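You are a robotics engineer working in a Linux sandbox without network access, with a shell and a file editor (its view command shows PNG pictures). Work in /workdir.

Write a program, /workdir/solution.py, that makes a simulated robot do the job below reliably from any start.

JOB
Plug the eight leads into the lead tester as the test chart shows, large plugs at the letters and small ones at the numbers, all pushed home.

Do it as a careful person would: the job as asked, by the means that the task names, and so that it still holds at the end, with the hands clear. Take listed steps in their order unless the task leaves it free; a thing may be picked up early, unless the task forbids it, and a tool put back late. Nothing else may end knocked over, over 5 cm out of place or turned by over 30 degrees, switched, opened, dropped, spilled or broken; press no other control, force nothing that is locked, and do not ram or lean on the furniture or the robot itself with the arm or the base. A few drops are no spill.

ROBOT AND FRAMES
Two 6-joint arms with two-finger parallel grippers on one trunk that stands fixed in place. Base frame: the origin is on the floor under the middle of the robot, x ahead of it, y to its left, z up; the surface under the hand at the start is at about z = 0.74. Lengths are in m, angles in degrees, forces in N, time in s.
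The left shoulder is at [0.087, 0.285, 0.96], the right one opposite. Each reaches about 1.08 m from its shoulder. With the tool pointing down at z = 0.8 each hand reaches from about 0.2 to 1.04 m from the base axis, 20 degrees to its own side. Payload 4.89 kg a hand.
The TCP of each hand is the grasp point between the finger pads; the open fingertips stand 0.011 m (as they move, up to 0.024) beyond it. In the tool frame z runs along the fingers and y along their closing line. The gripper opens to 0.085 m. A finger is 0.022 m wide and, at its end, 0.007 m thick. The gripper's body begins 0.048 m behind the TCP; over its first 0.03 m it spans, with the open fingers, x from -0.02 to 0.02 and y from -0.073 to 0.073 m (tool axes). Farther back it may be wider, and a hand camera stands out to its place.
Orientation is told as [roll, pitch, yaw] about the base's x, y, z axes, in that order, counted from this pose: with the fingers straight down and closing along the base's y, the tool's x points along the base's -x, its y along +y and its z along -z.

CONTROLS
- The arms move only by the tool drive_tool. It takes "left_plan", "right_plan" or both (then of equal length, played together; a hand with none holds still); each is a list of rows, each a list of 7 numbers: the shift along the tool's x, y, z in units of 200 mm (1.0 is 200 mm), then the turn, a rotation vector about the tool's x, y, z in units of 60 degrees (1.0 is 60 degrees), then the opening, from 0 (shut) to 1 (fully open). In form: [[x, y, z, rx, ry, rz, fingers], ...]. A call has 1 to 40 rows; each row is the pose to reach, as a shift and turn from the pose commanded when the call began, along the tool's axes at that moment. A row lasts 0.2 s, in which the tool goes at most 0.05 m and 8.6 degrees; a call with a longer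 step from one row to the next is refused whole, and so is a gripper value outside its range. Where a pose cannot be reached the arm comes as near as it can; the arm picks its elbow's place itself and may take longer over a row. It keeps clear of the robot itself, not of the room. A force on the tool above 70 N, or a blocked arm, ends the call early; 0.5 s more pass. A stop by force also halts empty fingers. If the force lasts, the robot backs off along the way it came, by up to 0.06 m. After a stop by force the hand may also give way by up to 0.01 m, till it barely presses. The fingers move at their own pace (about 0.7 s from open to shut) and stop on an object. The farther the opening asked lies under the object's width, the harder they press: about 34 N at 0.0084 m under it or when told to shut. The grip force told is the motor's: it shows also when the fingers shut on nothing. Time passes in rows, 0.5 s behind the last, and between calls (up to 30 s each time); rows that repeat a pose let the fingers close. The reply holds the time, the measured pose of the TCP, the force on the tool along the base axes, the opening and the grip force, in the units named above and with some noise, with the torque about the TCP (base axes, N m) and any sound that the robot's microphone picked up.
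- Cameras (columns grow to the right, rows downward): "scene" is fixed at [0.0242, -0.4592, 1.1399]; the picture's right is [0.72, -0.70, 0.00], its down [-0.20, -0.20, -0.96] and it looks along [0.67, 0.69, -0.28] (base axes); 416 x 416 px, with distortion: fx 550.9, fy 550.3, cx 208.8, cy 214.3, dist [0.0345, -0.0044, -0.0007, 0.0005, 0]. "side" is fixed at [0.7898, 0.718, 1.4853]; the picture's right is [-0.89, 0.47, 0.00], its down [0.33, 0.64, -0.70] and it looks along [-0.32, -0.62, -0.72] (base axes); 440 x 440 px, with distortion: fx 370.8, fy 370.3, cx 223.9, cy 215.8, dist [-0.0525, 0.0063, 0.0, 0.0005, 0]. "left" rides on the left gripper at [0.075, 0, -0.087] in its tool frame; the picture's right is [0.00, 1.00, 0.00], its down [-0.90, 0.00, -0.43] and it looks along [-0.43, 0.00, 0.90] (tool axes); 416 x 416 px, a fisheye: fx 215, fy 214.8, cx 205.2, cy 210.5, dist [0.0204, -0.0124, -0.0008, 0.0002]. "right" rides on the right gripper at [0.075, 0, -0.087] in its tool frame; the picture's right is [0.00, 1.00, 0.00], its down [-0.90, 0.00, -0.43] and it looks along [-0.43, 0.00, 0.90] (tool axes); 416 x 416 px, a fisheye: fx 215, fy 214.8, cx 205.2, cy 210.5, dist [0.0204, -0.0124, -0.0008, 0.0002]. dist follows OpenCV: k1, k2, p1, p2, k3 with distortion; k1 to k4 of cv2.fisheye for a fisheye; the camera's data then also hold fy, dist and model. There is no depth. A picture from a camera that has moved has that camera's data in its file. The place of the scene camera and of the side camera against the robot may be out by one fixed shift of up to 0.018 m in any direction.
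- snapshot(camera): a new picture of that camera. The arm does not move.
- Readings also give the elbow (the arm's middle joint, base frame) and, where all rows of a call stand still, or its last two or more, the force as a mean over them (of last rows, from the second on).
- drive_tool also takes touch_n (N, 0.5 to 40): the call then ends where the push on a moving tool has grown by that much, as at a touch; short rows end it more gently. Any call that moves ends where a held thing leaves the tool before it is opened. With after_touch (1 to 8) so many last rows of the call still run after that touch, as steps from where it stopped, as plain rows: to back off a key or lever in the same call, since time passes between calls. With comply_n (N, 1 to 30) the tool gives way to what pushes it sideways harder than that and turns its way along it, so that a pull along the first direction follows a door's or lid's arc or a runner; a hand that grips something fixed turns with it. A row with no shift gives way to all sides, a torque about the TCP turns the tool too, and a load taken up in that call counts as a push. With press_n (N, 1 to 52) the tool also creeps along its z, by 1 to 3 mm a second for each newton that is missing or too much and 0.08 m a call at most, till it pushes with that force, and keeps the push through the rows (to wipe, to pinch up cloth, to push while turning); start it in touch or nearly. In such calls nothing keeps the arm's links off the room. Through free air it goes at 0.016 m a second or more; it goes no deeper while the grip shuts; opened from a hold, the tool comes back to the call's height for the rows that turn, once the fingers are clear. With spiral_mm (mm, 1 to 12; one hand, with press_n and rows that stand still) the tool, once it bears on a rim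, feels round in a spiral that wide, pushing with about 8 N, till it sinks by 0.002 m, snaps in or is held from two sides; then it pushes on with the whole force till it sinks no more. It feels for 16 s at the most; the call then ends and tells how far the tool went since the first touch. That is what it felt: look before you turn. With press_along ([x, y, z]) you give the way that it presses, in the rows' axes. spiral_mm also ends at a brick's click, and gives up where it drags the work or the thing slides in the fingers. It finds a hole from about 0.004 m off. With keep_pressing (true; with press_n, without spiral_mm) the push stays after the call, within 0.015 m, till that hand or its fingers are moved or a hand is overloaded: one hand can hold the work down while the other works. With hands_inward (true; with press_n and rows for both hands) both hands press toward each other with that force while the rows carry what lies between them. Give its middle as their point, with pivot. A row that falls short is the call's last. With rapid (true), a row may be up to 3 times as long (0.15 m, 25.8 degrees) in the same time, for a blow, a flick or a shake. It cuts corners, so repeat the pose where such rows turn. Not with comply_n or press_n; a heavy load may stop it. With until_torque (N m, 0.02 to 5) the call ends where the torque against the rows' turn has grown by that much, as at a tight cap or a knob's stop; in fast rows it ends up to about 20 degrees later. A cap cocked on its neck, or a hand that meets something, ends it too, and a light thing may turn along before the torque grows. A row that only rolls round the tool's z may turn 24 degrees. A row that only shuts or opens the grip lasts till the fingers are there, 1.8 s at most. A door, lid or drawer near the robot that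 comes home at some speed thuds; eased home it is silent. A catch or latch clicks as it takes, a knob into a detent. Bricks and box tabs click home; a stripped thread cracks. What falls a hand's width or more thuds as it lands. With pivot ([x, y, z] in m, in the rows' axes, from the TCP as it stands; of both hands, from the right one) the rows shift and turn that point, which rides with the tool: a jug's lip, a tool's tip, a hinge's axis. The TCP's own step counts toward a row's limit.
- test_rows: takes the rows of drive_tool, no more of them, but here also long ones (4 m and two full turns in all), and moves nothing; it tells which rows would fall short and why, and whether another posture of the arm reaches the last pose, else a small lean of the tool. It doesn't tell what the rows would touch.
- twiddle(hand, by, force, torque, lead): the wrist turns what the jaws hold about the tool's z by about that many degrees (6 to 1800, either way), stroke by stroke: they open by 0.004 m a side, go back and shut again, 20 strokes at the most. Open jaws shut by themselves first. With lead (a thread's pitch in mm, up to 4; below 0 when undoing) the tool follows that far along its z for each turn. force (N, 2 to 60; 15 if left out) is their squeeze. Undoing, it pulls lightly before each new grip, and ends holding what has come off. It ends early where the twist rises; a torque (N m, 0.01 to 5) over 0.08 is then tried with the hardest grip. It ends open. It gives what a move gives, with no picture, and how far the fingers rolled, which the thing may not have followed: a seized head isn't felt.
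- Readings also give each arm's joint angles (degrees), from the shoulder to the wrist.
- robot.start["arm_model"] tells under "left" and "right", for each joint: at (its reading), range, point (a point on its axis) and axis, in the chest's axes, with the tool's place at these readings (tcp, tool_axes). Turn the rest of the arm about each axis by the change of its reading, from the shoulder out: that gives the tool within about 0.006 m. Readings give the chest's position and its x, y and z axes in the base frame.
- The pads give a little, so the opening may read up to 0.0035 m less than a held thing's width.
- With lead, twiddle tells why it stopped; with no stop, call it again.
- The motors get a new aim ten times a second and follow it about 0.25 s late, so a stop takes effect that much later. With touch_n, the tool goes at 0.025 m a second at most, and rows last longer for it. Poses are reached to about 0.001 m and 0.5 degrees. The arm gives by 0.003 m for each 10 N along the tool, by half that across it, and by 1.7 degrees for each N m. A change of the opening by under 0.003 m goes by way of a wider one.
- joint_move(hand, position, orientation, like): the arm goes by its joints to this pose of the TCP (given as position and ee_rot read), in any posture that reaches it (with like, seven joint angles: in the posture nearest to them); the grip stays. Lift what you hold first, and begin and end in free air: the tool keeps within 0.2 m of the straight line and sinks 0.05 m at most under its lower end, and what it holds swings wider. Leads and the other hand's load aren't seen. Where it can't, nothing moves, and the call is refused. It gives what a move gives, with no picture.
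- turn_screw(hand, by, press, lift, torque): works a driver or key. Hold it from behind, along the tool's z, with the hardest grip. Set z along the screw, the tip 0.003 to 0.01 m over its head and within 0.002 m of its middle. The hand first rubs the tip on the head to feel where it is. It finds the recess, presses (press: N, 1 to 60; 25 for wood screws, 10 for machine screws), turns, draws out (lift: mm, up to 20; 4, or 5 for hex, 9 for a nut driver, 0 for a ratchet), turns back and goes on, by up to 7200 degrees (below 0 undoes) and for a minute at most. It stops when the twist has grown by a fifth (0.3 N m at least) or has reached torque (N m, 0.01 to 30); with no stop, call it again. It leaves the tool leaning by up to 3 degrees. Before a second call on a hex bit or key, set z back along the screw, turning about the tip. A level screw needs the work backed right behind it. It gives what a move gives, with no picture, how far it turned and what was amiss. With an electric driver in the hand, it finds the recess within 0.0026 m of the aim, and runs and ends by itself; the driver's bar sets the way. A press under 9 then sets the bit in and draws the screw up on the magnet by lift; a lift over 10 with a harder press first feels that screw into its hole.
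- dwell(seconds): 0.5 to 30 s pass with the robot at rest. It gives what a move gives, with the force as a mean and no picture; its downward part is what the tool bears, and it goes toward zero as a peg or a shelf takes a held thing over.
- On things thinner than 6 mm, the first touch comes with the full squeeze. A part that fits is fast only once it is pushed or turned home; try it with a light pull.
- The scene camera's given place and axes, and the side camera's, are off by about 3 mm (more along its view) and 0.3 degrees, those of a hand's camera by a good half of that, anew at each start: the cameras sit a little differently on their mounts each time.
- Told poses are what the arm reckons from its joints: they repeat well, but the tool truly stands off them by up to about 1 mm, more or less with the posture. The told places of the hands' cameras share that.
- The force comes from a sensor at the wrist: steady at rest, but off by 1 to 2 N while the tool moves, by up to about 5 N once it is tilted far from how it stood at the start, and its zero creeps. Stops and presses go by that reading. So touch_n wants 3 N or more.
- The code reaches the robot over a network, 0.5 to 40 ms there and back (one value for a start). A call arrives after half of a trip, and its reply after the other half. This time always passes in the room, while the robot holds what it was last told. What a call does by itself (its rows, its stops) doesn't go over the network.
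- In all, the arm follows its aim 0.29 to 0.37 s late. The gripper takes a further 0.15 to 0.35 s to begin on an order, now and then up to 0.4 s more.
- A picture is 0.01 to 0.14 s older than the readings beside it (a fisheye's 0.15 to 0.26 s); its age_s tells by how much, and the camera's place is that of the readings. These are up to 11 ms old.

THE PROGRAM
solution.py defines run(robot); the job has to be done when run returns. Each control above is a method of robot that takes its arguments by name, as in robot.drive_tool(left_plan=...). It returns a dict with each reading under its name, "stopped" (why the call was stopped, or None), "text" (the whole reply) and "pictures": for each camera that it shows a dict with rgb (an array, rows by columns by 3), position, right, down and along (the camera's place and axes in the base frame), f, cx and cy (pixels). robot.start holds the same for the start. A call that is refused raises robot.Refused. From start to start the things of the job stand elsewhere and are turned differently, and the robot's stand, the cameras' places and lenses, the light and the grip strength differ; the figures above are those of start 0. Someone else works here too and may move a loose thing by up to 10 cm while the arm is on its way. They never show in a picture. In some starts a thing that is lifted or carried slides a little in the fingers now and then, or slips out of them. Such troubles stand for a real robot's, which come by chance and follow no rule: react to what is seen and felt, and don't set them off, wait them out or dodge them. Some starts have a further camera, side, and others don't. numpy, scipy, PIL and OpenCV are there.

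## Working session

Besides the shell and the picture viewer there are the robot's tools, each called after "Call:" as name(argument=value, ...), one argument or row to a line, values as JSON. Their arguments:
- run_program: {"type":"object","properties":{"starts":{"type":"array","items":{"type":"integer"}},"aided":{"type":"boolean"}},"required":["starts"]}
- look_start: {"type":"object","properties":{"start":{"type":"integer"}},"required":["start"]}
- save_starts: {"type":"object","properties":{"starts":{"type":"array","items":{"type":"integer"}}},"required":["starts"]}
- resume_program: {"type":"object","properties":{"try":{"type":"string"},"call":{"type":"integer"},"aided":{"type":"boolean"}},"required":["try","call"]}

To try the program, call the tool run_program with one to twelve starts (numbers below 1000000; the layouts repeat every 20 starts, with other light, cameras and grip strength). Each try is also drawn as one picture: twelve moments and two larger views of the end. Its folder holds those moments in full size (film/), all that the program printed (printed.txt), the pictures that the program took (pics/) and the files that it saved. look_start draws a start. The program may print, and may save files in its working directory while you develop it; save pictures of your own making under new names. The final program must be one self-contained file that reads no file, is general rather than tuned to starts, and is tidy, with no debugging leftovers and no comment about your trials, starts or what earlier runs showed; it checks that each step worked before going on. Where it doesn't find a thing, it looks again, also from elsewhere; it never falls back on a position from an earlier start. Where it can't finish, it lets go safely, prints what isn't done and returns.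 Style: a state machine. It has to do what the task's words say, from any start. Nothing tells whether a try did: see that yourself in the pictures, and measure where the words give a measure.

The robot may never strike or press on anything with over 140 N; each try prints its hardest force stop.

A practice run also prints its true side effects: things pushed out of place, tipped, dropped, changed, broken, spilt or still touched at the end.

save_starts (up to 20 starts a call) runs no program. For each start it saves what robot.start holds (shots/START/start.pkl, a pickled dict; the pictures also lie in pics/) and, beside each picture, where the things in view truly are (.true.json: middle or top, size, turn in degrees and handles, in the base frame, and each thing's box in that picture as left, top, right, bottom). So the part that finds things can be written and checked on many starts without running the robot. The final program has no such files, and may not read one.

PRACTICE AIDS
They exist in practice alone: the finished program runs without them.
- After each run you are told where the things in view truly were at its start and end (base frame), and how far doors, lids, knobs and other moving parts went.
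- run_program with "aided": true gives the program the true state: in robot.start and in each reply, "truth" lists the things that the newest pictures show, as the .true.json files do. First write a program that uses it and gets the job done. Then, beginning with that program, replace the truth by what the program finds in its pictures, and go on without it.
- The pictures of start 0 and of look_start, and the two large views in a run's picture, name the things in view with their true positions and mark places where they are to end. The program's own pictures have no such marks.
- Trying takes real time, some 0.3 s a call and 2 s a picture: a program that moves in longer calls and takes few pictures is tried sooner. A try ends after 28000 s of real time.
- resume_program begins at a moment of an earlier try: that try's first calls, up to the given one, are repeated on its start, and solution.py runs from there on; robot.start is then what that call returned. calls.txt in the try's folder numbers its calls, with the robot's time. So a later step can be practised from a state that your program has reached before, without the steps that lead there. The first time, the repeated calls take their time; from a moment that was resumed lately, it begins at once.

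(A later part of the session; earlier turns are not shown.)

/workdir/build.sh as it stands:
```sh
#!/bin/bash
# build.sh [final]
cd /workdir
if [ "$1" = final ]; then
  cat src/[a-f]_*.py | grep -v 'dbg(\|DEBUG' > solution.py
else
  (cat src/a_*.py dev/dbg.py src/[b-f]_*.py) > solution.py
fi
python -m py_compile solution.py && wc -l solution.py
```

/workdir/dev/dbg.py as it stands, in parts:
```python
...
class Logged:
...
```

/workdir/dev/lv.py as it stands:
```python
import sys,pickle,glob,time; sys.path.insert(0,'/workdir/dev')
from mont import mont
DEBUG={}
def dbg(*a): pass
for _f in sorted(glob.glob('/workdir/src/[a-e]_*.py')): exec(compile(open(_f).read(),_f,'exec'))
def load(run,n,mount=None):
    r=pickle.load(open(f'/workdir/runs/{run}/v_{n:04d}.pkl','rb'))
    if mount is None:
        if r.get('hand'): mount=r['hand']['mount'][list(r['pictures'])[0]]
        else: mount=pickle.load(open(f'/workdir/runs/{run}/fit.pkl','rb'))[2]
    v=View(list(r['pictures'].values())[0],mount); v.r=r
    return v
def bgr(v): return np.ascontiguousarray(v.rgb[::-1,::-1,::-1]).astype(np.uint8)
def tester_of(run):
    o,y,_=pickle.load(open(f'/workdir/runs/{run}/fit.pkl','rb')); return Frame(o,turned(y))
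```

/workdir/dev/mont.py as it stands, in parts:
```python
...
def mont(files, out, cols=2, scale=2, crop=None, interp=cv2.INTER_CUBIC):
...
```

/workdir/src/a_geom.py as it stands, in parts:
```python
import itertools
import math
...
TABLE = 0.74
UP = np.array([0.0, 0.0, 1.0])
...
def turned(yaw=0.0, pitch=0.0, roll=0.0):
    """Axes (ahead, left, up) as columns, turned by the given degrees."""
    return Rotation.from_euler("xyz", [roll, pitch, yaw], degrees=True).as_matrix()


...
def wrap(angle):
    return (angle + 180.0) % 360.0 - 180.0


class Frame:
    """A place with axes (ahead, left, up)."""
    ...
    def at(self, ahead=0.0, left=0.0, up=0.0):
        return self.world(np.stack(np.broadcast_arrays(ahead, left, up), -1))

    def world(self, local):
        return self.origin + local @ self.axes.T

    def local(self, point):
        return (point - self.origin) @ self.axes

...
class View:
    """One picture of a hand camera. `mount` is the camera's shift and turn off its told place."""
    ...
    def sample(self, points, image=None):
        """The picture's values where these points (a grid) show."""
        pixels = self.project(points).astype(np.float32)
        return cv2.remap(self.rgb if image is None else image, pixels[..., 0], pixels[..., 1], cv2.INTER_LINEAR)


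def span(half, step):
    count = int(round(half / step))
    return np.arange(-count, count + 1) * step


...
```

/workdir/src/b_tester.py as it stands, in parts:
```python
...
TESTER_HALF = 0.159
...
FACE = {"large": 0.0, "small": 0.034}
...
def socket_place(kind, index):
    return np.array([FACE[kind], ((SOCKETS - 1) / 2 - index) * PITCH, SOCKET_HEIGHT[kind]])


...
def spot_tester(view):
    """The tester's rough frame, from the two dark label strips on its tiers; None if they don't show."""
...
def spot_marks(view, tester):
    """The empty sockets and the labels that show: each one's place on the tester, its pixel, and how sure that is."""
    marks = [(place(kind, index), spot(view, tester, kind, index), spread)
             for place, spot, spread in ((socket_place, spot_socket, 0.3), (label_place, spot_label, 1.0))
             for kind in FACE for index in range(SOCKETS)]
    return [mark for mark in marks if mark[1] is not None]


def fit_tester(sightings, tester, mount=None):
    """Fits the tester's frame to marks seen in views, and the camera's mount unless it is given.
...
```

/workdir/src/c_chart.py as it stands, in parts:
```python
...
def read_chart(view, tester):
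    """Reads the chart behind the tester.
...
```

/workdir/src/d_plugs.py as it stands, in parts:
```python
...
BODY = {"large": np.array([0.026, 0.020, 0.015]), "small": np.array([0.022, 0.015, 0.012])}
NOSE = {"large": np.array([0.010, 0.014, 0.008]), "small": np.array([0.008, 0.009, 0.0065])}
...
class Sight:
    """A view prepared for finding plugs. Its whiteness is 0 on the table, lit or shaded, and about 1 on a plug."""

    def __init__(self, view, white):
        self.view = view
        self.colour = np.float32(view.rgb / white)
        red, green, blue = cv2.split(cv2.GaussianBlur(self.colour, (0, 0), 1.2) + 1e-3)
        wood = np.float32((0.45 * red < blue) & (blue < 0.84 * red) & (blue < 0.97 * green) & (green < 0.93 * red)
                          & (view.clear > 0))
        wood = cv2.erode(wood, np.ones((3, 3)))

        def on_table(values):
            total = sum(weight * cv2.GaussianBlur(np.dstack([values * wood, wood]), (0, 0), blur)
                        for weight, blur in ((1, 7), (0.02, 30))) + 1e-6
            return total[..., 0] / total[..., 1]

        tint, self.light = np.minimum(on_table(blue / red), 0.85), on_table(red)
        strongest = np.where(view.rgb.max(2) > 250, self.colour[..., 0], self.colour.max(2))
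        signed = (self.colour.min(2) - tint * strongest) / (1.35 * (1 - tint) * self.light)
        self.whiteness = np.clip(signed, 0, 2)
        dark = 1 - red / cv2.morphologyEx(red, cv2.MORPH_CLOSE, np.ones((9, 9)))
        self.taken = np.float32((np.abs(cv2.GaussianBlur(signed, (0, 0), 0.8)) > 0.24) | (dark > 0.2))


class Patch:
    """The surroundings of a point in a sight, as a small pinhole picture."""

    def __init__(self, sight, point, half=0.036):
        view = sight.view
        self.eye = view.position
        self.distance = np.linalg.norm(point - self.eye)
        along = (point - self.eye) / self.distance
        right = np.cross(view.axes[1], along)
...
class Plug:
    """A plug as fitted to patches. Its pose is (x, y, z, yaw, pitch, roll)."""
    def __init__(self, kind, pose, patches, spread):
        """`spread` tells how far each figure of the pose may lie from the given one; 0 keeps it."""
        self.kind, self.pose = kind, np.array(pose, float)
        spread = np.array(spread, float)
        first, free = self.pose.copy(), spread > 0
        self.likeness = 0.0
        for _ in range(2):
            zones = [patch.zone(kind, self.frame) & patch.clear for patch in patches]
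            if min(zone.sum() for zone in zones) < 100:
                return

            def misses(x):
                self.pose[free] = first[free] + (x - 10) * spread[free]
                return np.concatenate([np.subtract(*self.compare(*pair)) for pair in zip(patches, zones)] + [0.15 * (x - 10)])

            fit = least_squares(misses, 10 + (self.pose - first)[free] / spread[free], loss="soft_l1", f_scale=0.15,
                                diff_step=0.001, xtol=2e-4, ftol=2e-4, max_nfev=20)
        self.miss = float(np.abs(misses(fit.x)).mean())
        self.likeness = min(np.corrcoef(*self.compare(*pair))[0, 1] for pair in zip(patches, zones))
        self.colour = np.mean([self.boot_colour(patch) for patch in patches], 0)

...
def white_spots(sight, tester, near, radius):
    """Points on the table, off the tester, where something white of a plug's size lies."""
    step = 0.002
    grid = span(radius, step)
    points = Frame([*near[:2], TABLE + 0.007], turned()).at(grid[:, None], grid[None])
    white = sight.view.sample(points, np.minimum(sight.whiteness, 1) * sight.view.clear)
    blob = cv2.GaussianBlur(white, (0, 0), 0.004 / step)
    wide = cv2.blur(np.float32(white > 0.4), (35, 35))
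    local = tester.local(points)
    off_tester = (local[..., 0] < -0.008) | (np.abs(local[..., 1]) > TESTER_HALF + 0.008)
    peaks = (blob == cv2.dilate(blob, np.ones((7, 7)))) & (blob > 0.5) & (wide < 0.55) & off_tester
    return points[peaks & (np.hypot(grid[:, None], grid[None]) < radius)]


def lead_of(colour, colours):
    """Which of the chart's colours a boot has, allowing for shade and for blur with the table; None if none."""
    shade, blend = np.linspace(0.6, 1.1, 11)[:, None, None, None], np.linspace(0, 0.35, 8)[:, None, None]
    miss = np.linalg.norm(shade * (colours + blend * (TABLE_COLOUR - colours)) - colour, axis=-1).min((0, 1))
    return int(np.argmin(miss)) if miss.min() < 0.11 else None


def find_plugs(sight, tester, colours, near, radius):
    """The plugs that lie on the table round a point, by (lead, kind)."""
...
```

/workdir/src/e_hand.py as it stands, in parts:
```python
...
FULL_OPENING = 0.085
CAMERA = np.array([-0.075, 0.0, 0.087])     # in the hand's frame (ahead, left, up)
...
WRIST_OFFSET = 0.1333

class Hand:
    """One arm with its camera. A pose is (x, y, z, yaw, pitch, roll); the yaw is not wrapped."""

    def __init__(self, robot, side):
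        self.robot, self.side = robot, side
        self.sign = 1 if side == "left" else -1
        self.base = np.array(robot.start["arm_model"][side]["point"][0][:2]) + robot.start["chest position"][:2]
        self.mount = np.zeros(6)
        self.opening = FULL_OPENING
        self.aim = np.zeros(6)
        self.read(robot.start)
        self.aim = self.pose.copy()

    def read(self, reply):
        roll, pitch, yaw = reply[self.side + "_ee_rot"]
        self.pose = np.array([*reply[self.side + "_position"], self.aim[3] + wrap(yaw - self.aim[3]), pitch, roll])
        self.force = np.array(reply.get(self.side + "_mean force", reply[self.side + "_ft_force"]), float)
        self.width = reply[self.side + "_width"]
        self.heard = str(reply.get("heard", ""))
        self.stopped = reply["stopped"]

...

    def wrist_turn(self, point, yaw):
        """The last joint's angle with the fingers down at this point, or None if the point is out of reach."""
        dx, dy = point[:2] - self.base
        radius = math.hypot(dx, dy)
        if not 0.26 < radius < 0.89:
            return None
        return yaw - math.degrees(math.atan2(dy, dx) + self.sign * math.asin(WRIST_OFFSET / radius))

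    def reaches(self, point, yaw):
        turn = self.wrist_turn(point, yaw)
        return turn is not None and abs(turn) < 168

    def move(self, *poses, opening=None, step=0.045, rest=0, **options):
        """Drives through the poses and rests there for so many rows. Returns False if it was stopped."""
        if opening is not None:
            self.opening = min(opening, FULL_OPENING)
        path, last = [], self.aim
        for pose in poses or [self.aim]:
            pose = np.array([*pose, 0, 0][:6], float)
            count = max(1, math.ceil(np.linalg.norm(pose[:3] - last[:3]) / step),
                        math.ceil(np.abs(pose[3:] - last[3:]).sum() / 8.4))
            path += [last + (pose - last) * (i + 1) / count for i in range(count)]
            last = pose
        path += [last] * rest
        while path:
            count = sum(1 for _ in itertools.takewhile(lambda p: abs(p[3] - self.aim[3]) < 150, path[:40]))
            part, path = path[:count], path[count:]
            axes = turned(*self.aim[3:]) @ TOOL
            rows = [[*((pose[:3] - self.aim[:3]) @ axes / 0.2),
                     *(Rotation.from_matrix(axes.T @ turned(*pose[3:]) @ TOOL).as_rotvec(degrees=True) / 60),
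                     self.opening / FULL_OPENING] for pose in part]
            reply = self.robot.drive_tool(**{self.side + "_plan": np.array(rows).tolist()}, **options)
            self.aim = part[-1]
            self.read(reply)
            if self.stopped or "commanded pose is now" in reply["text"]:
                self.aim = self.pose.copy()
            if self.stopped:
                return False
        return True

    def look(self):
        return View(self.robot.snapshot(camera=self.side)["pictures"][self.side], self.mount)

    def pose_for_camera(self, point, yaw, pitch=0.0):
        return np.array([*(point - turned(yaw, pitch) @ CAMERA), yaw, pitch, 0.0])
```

View /workdir/v/a.png

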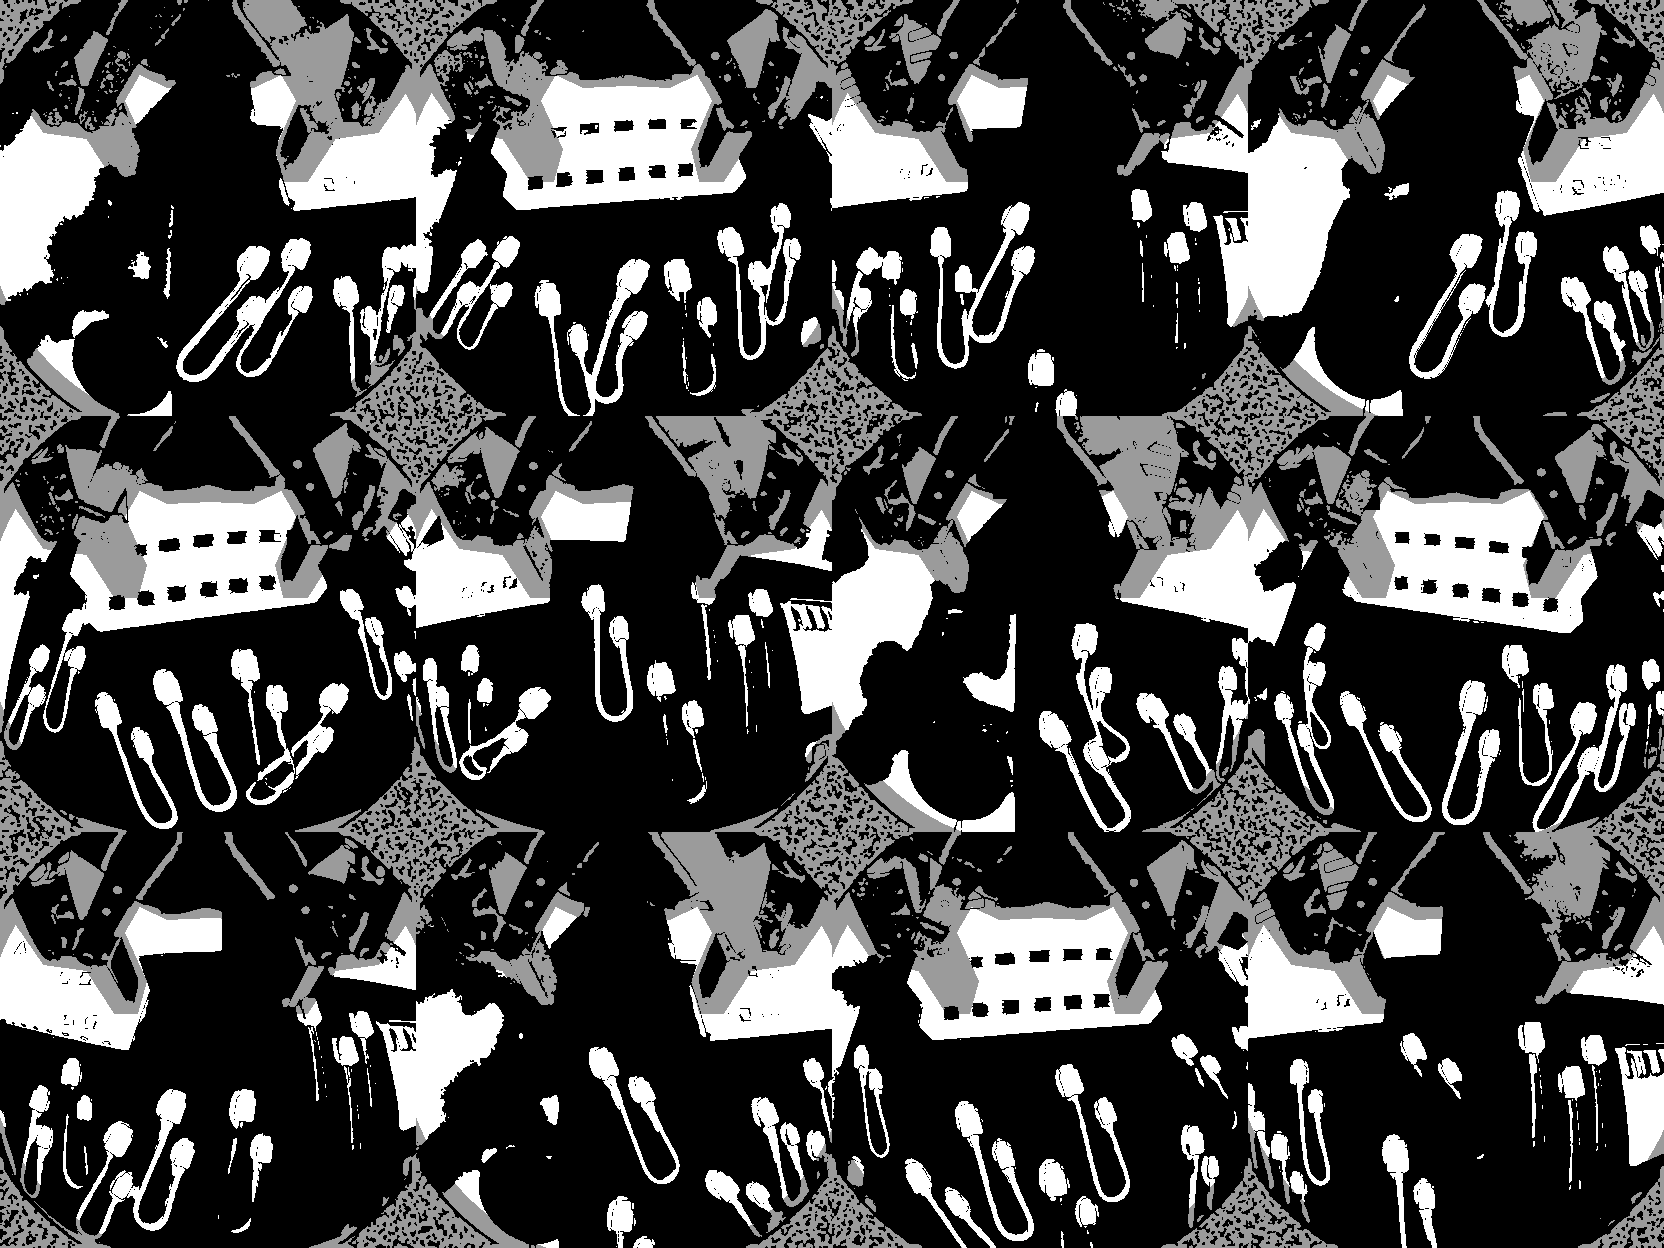

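```bash
cd /workdir && python - <<'E'
s=open('src/d_plugs.py').read()
a=s.index("        signed = "); b=s.index("class Patch")
s=s[:a]+'''        self.whiteness = np.clip((self.colour.min(2) - tint * strongest) / (1.35 * (1 - tint) * self.light), 0, 2)
        table = np.dstack([np.ones_like(red), on_table(green / red), tint])
        off_colour = np.linalg.norm(np.cross(cv2.GaussianBlur(self.colour, (0, 0), 0.9), table), axis=2)
        dark = 1 - red / cv2.morphologyEx(red, cv2.MORPH_CLOSE, np.ones((9, 9)))
        self.taken = np.float32((off_colour > 0.14 * self.light) | (dark > 0.2))


'''+s[b:]
s=s.replace('''    """A view prepared for finding plugs. Its whiteness is 0 on the table, lit or shaded, and about 1 on a plug."""''','''    """A view prepared for finding plugs.

    Its whiteness is 0 on the table, lit or shaded, and about 1 on a plug; `taken` marks all that isn't bare table.
    """''')
s=s.replace("        self.likeness = 0.0\n","        self.likeness, self.miss, self.colour = 0.0, np.inf, np.zeros(3)\n")
s=s.replace('''    off_tester = (local[..., 0] < -0.008) | (np.abs(local[..., 1]) > TESTER_HALF + 0.008)
''','''    off_tester = (local[..., 0] < -0.03) | (np.abs(local[..., 1]) > TESTER_HALF + 0.008)
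''')
s+='''

class Ground:
    """A map of the table in front of the tester: where something was last seen lying."""

    STEP = 0.003

    def __init__(self, tester):
        self.frame = Frame(tester.at(-0.15), tester.axes)
        self.points = self.frame.at(span(0.33, self.STEP)[:, None], span(0.6, self.STEP)[None], 0.002)
        self.taken = np.ones(self.points.shape[:2], bool)
        self.on_table = [tester.at(0, side * (TESTER_HALF + 0.04)) for side in (-1, 1)]

    def update(self, sight):
        view = sight.view
        shown = np.linalg.norm(self.points - view.position, axis=-1) < 1.5 * (view.position[2] - TABLE)
        shown &= view.sample(self.points, view.clear) > 0
        self.taken[shown] = view.sample(self.points, sight.taken)[shown] > 0.4

    def cells(self, points):
        """(Column, row) of each point."""
        size = np.array(self.taken.shape[::-1])
        return np.int32(np.clip(self.frame.local(np.array(points))[..., 1::-1] / self.STEP + size / 2, 0, size - 1))

    def room(self, lifted, plugs):
        """A function that tells how much bare table surrounds points, once the outlined lead is lifted off."""
        free = np.uint8(~self.taken)
        cv2.fillConvexPoly(free, cv2.convexHull(self.cells(lifted)), 1)
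        for plug in plugs:
            cv2.circle(free, self.cells(plug.pose[:3]).tolist(), int(0.018 / self.STEP), 0, -1)
        inside = cv2.fillConvexPoly(np.zeros_like(free), cv2.convexHull(self.cells(self.on_table)), 1)
        room = np.minimum(cv2.distanceTransform(free, cv2.DIST_L2, 3) * self.STEP,
                          (cv2.distanceTransform(inside, cv2.DIST_L2, 3) * self.STEP + 0.015) * inside)
        return lambda points: room[tuple(self.cells(points).T[::-1])]
'''
open('src/d_plugs.py','w').write(s)

s=open('src/e_hand.py').read()
a=s.index('    def wrist_turn'); b=s.index('    def move')
s=s[:a]+'''    def reaches(self, pose):
        """Whether the arm gets to this pose with the fingers down."""
        dx, dy = pose[:2] - self.base
        radius = math.hypot(dx, dy)
        if not 0.26 < radius < 0.11 + math.sqrt(0.79 ** 2 - (pose[2] - 0.718) ** 2):
            return False
        return abs(pose[3] - math.degrees(math.atan2(dy, dx) + self.sign * math.asin(WRIST_OFFSET / radius))) < 168

'''+s[b:]
a=s.index('    def pose_for_camera')
s=s[:a].rstrip()+'\n'
s=s.replace('''class Hand:''','''def pose_for_camera(point, yaw, pitch=0.0):
    return np.array([*(point - turned(yaw, pitch) @ CAMERA), yaw, pitch, 0.0])


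class Hand:''')
s=s.replace('''        self.mount = np.zeros(6)
''','''        self.mount = np.zeros(6)
        self.tester = self.white = self.colours = None      # as this hand's camera sees them
''')
open('src/e_hand.py','w').write(s)
E
cat > src/f_job.py <<'E'


# ---------------------------------------------------------------- the job

CLEAR = TABLE + 0.16                # an empty hand passes over the tester and the leads at this height
HANGING = 0.34                      # a plug held this high over the table has its whole lead in the air
GRIP = {"large": np.array([-0.002, 0, 0.019]), "small": np.array([-0.002, 0, 0.020])}   # the TCP in a plug's frame
POKES = [(0, 0), (0, 0.003), (0, -0.003), (0, 0.006)]      # left and up off a socket's middle
ATTEMPTS = 3


class Job:
    """The state machine. Each state is a method that returns the next one."""

    def __init__(self, robot):
        self.robot = robot
        self.hands = [Hand(robot, "left"), Hand(robot, "right")]
        self.hand = self.hands[0]
        self.sockets = self.ground = None
        self.seen = {}                              # the loose plugs, by (lead, kind)
        self.seated = []
        self.attempts = collections.Counter()
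        self.lead = self.kind = self.lane = self.plug = None
        DEBUG['state'] = lambda: dict(mount={h.side: h.mount for h in self.hands}, tester=self.tester and (self.tester.origin, self.tester.yaw), key=self.key, white=self.hand.white, colours=self.hand.colours)

    def run(self):
        state = self.find_tester
        while state:
            dbg('==', state.__name__, self.key)
            state = state()

    @property
    def tester(self):
        return self.hand.tester

    @property
    def key(self):
        return self.lead, self.kind

    def seat(self, lead, kind, back=0.0):
        """The frame of a plug that is home in its socket, or so far short of it."""
        place = socket_place(kind, self.sockets[kind][lead]) - [BODY[kind][0] / 2 + back, 0, 0]
        return Frame(self.tester.world(place), self.tester.axes)

    def gate(self, lead, kind):
        """The frame of a plug that stands just before its socket."""
        return self.seat(lead, kind, NOSE[kind][0] + 0.005)

    def holding(self, point, yaw, pitch=0.0):
        """The hand's pose that puts the held plug's middle at this point."""
        return np.array([*(point + turned(yaw, pitch) @ GRIP[self.kind]), yaw, pitch, 0.0])

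    # ---- moving and looking

    def use(self, hand):
        if hand is not self.hand:
            self.park(self.hand)
            self.hand = hand

    def park(self, hand):
        hand.move([*hand.aim[:2], max(hand.aim[2], CLEAR), hand.aim[3]], [0.5, hand.sign * 0.62, 1.2, 0])

    def hands_by_turn(self):
        return sorted(self.hands, key=lambda hand: hand is not self.hand)

    def travel(self, pose, **options):
        hand = self.hand
        top = max(CLEAR, min(hand.aim[2], pose[2]))
        path = []
        if hand.aim[2] < top - 0.02:
            path.append([*hand.aim[:2], top, *hand.aim[3:]])
        if pose[2] < top - 0.02:
            path.append([*pose[:2], top, *pose[3:]])
        return hand.move(*path, pose, **options)

    def look_from(self, point, yaw, pitch=0.0):
        self.travel(pose_for_camera(point, yaw, pitch), opening=FULL_OPENING, rest=2)
        return self.hand.look()

    def look_over(self, point):
        """Looks down on the table round a point and notes the plugs there. Returns their keys."""
        point = np.array([*point[:2], TABLE + 0.25])
        while not any(hand.reaches(pose_for_camera(point, 0)) for hand in self.hands):
            point[:2] += 0.05 * (self.tester.at(-0.15) - point)[:2]
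        self.use(next(hand for hand in self.hands_by_turn() if hand.reaches(pose_for_camera(point, 0))))
        sight = Sight(self.look_from(point, 0), self.hand.white)
        self.ground.update(sight)
        found = find_plugs(sight, self.tester, self.hand.colours, point, 0.23)
        found = {key: plug for key, plug in found.items() if key not in self.seated}
        self.seen.update(found)
        return set(found)

    # ---- planning

    def span_of(self, lead):
        """The large sockets that the lead's loop will hang in front of."""
        ends = sorted(self.sockets[kind][lead] for kind in FACE)
        return set(range(ends[0], ends[1] + 1))

    def waiting(self, leads):
        """Those of the leads, their large plugs being in, whose loops would still cover an empty large socket."""
        filled = {self.sockets["large"][lead] for lead in leads}
        return [lead for lead in leads if not self.span_of(lead) <= filled]

    @functools.cache
    def least_waiting(self, leads):
        """How often a small plug has to wait on the table from here on, in the best order."""
        return len(self.waiting(leads)) + min((self.least_waiting(leads | {lead})
                                               for lead in range(SOCKETS) if lead not in leads), default=0)

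    def outline(self, lead):
        """Points round what is known of a lead on the table."""
        plugs = [self.seen[lead, kind] for kind in FACE if (lead, kind) in self.seen]
        points = [plug.frame.at(ahead, left) for plug in plugs for ahead in (-0.03, 0.03) for left in (-0.02, 0.02)]
        if len(plugs) == 2 and np.linalg.norm(plugs[0].pose[:2] - plugs[1].pose[:2]) < 0.08:
            points += [plugs[0].frame.at(-0.165, left) for left in (-0.045, 0.015)]
        return points or [self.tester.origin]

    def best_lane(self, lead):
        """The cost of the freest line to lay a lead down along, with its heading and length from the socket."""
        others = [plug for (owner, _), plug in self.seen.items() if owner != lead]
        room = self.ground.room(self.outline(lead), others)
        plugs = np.array([plug.pose[:2] for plug in others] + [[0, 0]])
        placed = {owner for owner, kind in self.seated if kind == "large"} | {lead}
        waits = lead in self.waiting(placed)
        empty = np.array([socket_place("large", self.sockets["large"][other])[1]
                          for other in range(SOCKETS) if other not in placed] + [1.0])
        share = np.linspace(0.2, 1, 9)
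        lanes = []
        for angle, length in itertools.product(range(-80, 81, 8), (0.145, 0.165, 0.185)):
            lane = Frame(self.gate(lead, "large").origin, turned(self.tester.yaw + angle))
            wire = lane.at(-length * share, 0.035 * np.sin(np.pi * share ** 1.5))
            ahead, left, _ = self.tester.local(wire).T
            landing = room(lane.at(-length + np.array([0, 0.02, 0]), np.array([0, 0, 0.015])))
            cost = np.mean(np.maximum(0.04 - landing, 0) ** 2) / 0.012 ** 2 + (angle / 80) ** 2
            cost += (max(min(ahead[-1] + 0.16, TESTER_HALF + 0.06 - abs(left[-1])), 0) / 0.025) ** 2
            near_plugs = np.maximum(0.04 - np.linalg.norm(wire[:, None, :2] - plugs, axis=2).min(0), 0) / 0.02
            cost += np.sum(near_plugs ** 2) * (1.5 if waits else 0.2)
            if waits:
                cost += 0.4 * np.sum((ahead < -0.1) & (room(wire) < 0.012))
                cost += 0.7 * np.sum((ahead > -0.07) & (np.abs(left[:, None] - empty).min(1) < 0.02))
            lanes.append((cost, lane.yaw, length))
        return min(lanes)

    # ---- states: getting to know the place

    def find_tester(self):
        self.hands[0].tester = spot_tester(View(self.robot.start["pictures"]["left"], self.hand.mount))
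        self.hands[1].tester = self.hands[0].tester
        self.hand = self.hands[1]
        self.park(self.hands[0])
        return self.measure_tester

    def measure_tester(self):
        hand = self.hand
        hand.tester = spot_tester(self.look_from(self.tester.at(-0.08, 0, 0.36), self.tester.yaw))
        sightings = []
        for ahead, left, up, yaw, pitch in [(-0.12, 0.10, 0.18, -45, -15), (-0.12, -0.10, 0.18, 45, -15),
                                            (-0.16, 0, 0.17, 0, -30)]:
            view = self.look_from(self.tester.at(ahead, left, up), self.tester.yaw + yaw, pitch)
            sightings.append((view, spot_marks(view, self.tester)))
        hand.tester, hand.mount, miss = fit_tester(sightings, self.tester)
        dbg('FIT', self.tester.origin.round(4), round(self.tester.yaw, 2), (self.hand.mount * 1000).round(1), round(miss, 3))
        return self.study_chart

    def study_chart(self):
        view = self.look_from(self.tester.at(-0.14, 0, 0.29), 0, -62)
        self.hand.white, self.hand.colours, self.sockets = read_chart(view, self.tester)
        if self.hands[0].white is None:
            self.hands[0].tester = self.tester
            self.use(self.hands[0])
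            return self.measure_tester
        return self.survey

    def survey(self):
        self.ground = Ground(self.tester)
        for ahead, left in [(-0.12, 0.26), (-0.28, 0.2), (-0.26, -0.05), (-0.26, -0.3), (-0.08, -0.3)]:
            self.look_over(self.tester.at(ahead, left))
        for lead in range(SOCKETS):
            self.ground.on_table += self.outline(lead)
        dbg('SEEN', len(self.seen))
        return self.choose

    # ---- states: one plug

    def choose(self):
        placed = [lead for lead, kind in self.seated if kind == "large"]
        open_keys = [key for key in itertools.product(range(SOCKETS), FACE)
                     if key not in self.seated and self.attempts[key] < ATTEMPTS]
        large = [lead for lead, kind in open_keys if kind == "large"]
        small = [lead for lead in reversed(placed) if (lead, "small") in open_keys
                 and not (large and lead in self.waiting(placed))]
        if small:
            self.lead, self.kind = min(small, key=lambda lead: self.attempts[lead, "small"]), "small"
        elif large:
            for left in (0.14, -0.14):
                self.look_over(self.tester.at(-0.17, left))
            costs = {lead: self.best_lane(lead)[0] + self.least_waiting(frozenset(placed + [lead]))
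                     + 3 * self.attempts[lead, "large"] + 5 * ((lead, "large") not in self.seen) for lead in large}
            dbg('   costs', {k: round(float(v), 1) for k, v in costs.items()})
            self.lead, self.kind = min(costs, key=costs.get), "large"
        else:
            return self.finish
        self.attempts[self.key] += 1
        print(f'\n{"ROYGBUPK"[self.lead]}{self.kind[0]}', end=' ')  # dbg(
        return self.find_plug

    def find_plug(self):
        places = [self.tester.at(ahead, left) for ahead in (-0.14, -0.3) for left in (0, 0.22, -0.22)]
        if self.key in self.seen:
            places.insert(0, self.seen.pop(self.key).frame.origin - [0.03, 0, 0])
        elif self.kind == "small":
            places.insert(0, self.seat(self.lead, "large", 0.16).origin)
        for place in places:
            if self.key in self.look_over(place):
                return self.inspect
        print("unfound", end=' ')  # dbg(
        return self.choose

    def inspect(self):
        plug = self.seen[self.key]
        turn = wrap(plug.pose[3] - self.tester.yaw + 20) - 20
        top = TABLE + (HANGING if self.kind == "large" else 0.1) + GRIP[self.kind][2]
        for yaw, hand in itertools.product(self.tester.yaw + np.array([turn, turn - math.copysign(360, turn)]),
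                                           self.hands_by_turn()):
            if hand.reaches(np.array([*plug.pose[:2], top, yaw])):
                break
        else:
            print("out of reach", end=' ')  # dbg(
            return self.choose
        self.use(hand)
        frame, patches = Frame(plug.pose[:3], turned(yaw)), []
        for left in (0.055, -0.055):
            pose = [*frame.at(0.025, left, 0.11), yaw]
            self.travel(pose, opening=FULL_OPENING, rest=2) if not patches else hand.move(pose, rest=2)
            patches.append(Patch(Sight(hand.look(), hand.white), frame.origin))
        self.plug = plug = Plug(self.kind, [*frame.origin, yaw, 0, 0], patches, [0.005, 0.005, 0.003, 15, 15, 8])
        dbg('    fit', plug.pose[:3].round(4), plug.pose[3:].round(), round(plug.likeness, 3), plug.colour.round(2))
        print((self.tester.local(plug.pose[:3]) * 1000).round().astype(int), (plug.pose[3:] - [self.tester.yaw, 0, 0]).round().astype(int), round(plug.likeness, 2), end=' ')  # dbg(
        if plug.likeness < 0.8 or lead_of(plug.colour, hand.colours) != self.lead:
            print("doubt", end=' ')  # dbg(
            return self.choose
        self.seen[self.key] = plug
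        return self.grasp

    def grasp(self):
        hand, (length, width, height) = self.hand, BODY[self.kind]
        point, (yaw, pitch, _) = self.plug.pose[:3].copy(), self.plug.pose[3:]
        if point[2] < TABLE + height / 2 + 0.002 and abs(pitch) < 7:
            point[2], pitch = TABLE + height / 2, 0.0
        point[2] = max(point[2], TABLE + height / 2 + length / 2 * math.sin(math.radians(abs(pitch))))
        pose = self.holding(point, yaw, pitch)
        hand.move(pose + [0, 0, 0.045, 0, 0, 0], pose + [0, 0, 0.018, 0, 0, 0], opening=width + 0.008, rest=1)
        hand.move(pose, touch_n=5, step=0.004)
        if hand.pose[2] > pose[2] + 0.0025:
            print("blocked", round((hand.pose[2] - pose[2]) * 1000), end=' ')  # dbg(
            return self.let_go
        hand.move(opening=width - 0.003)
        print('w', hand.width, end=' ')  # dbg(
        if abs(hand.width - width) > 0.0012:
            return self.let_go
        hand.move(opening=0)
        return self.hoist if self.kind == "large" else self.carry

    def holds(self):
        return abs(self.hand.width - BODY[self.kind][1]) < 0.002

    def hoist(self):
        hand = self.hand
        cost, yaw, length = self.best_lane(self.lead)
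        print(f'lane {cost:.1f} {yaw - self.tester.yaw:.0f} {length}', end=' ')  # dbg(
        lane = Frame([*self.gate(*self.key).origin[:2], TABLE], turned(yaw))
        print('->', (self.tester.local(lane.at(-length))[:2] * 1000).round().astype(int), end=' ')  # dbg(
        for kind in FACE:
            self.seen.pop((self.lead, kind), None)
        start = 0.06 - length
        hand.move([*hand.aim[:2], TABLE + HANGING + GRIP["large"][2], hand.aim[3]], step=0.025)
        if self.holds():
            hand.move(self.holding(lane.at(start, 0.008, HANGING), yaw), step=0.03, rest=3)
            hand.look()  # dbg(
        if self.holds():
            hand.move(self.holding(lane.at(start, 0.008, 0.26), yaw), self.holding(lane.at(start + 0.02, 0.008, 0.21), yaw),
                      self.holding(lane.at(0, 0, 0.125), yaw), self.holding(lane.at(0, 0, 0.10), self.tester.yaw), step=0.02)
        return self.present if self.holds() else self.let_go

    def carry(self):
        hand = self.hand
        self.seen.pop(self.key)
        over = self.holding(self.gate(*self.key).at(-0.01, 0, 0.035), self.tester.yaw)
        hand.move([*hand.aim[:2], over[2], hand.aim[3]], over, step=0.02)
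        return self.present if self.holds() else self.let_go

    def present(self):
        hand = self.hand
        hand.move(self.holding(self.gate(*self.key).origin, self.tester.yaw), step=0.012, rest=2)
        hand.look()
        return self.insert if self.holds() else self.let_go

    def push(self, offset):
        """Pushes the held plug in. Returns whether it snapped, and how far short of home the hand stopped."""
        hand, ahead = self.hand, self.tester.axes[:, 0]
        home = self.holding(self.seat(*self.key).origin + offset, self.tester.yaw)
        hand.move([*(home[:3] + 0.0045 * ahead), home[3]], step=0.002, touch_n=16, rest=2)
        short = (home - hand.pose)[:3] @ ahead
        print(f'[{-short * 1000:.1f} {(hand.force @ self.tester.axes).round().astype(int)}{" snap" * ("snap" in hand.heard)}]', end=' ')  # dbg(
        return "snap" in hand.heard, short

    def insert(self):
        hand = self.hand
        for left, up in POKES:
            offset = self.tester.axes @ [0, left, up]
            if left or up:
                hand.move(self.holding(self.gate(*self.key).origin + offset, self.tester.yaw))
            snapped, short = self.push(offset)
            if snapped:
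                self.seated.append(self.key)
                hand.move([*(hand.pose[:3] - 0.0005 * self.tester.axes[:, 0]), self.tester.yaw])
                return self.let_go
            if not self.holds():
                return self.let_go
        return self.put_down

    def put_down(self):
        hand = self.hand
        gate = self.gate(*self.key)
        room = self.ground.room(self.outline(self.lead), self.seen.values())
        spots = np.reshape(self.tester.at(np.linspace(-0.17, -0.09, 9)[:, None],
                                          self.tester.local(gate.origin)[1] + span(0.08, 0.01)[None]), (-1, 3))
        spot = spots[np.argmax(room(spots))]
        yaw = self.tester.yaw - (60 if self.kind == "small" else 0)
        hand.move(self.holding(gate.origin, self.tester.yaw), self.holding([*gate.origin[:2], TABLE + 0.1], self.tester.yaw),
                  self.holding(spot + 0.1 * UP, yaw), self.holding(spot + 0.025 * UP, yaw), step=0.02)
        hand.move(self.holding(spot + (BODY[self.kind][2] / 2 + 0.001) * UP, yaw), step=0.004, touch_n=5)
        return self.let_go

    def let_go(self):
        hand = self.hand
        if not self.holds(): print('w', hand.width, end=' ')  # dbg(
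        hand.move(opening=BODY[self.kind][1] + 0.008)
        hand.move([*hand.aim[:2], max(hand.aim[2], CLEAR), hand.aim[3]], step=0.025)
        return self.choose

    def finish(self):
        self.look_from(self.tester.at(-0.14, 0, 0.25), self.tester.yaw, -20)
        self.park(self.hand)
        print("\n", len(self.seated), "done")


def run(robot):
    robot = Logged(robot)  # dbg(
    Job(robot).run()
E
sed -i 's/^import itertools/import collections\nimport functools\nimport itertools/' src/a_geom.py
./build.sh; cd dev; python t9.py
cat > t10.py <<'E'
# offline check of the planner on saved overviews
from lv import *
import lv
exec(open('/workdir/src/f_job.py').read(),lv.__dict__)
from lv import *
ims=[]
for run in ['008_start3','008_start5','008_start8','008_start17']:
    t=tester_of(run); white,cols,sock=read_chart(load(run,5),t)
    class R: start=pickle.load(open('/workdir/shots/0/start.pkl','rb'))
    J=Job(R); J.hand.tester=t; J.sockets=sock; J.ground=Ground(t)
    for n in (15,19,17):
        v=load(run,n); s=Sight(v,white); J.ground.update(s); J.seen.update(find_plugs(s,t,cols,v.position,0.25))
    for l in range(8): J.ground.on_table+=J.outline(l)
    im=cv2.cvtColor(np.uint8(J.ground.taken*120),cv2.COLOR_GRAY2BGR)
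    im=cv2.resize(im,None,fx=2,fy=2,interpolation=cv2.INTER_NEAREST)
    cv2.polylines(im,[cv2.convexHull(J.ground.cells(J.ground.on_table))*2],True,(255,255,255))
    t0=time.time()
    for l in range(8):
        c,y,L=J.best_lane(l); lane=Frame(J.gate(l,'large').origin,turned(y))
        print(l,round(c,1),J.least_waiting(frozenset([l])),end=' | ')
        col=[int(x*255) for x in cols[l][::-1].clip(0,1)]
        a,b=J.ground.cells([lane.origin,lane.at(-L)])*2; cv2.line(im,a.tolist(),b.tolist(),col,1); cv2.circle(im,b.tolist(),8,col,2)
        for k in FACE:
            if (l,k) in J.seen: cv2.circle(im,(J.ground.cells(J.seen[l,k].pose[:3])*2).tolist(),5,col,-1)
    print(len(J.seen),round(time.time()-t0,2))
    ims.append(im[::-1,::-1].copy())
mont(ims,'/workdir/v/a.png',2,1)
E
python t10.py
```

```text
997 solution.py
0 1.6 5 | 1 5.6 5 | 2 2.5 5 | 3 0.0 5 | 4 0.4 4 | 5 0.8 5 | 6 3.3 4 | 7 0.8 5 | 15 0.07
0 3.3 5 | 1 2.2 5 | 2 0.0 5 | 3 0.0 5 | 4 0.2 4 | 5 0.6 5 | 6 0.8 4 | 7 2.3 5 | 16 0.07
0 1.3 5 | 1 2.5 5 | 2 1.9 5 | 3 4.5 5 | 4 1.2 4 | 5 2.5 5 | 6 1.6 4 | 7 0.0 5 | 16 0.07
0 2.7 5 | 1 1.2 5 | 2 0.1 5 | 3 0.0 5 | 4 1.6 4 | 5 1.2 5 | 6 0.4 4 | 7 3.3 5 | 15 0.06
```

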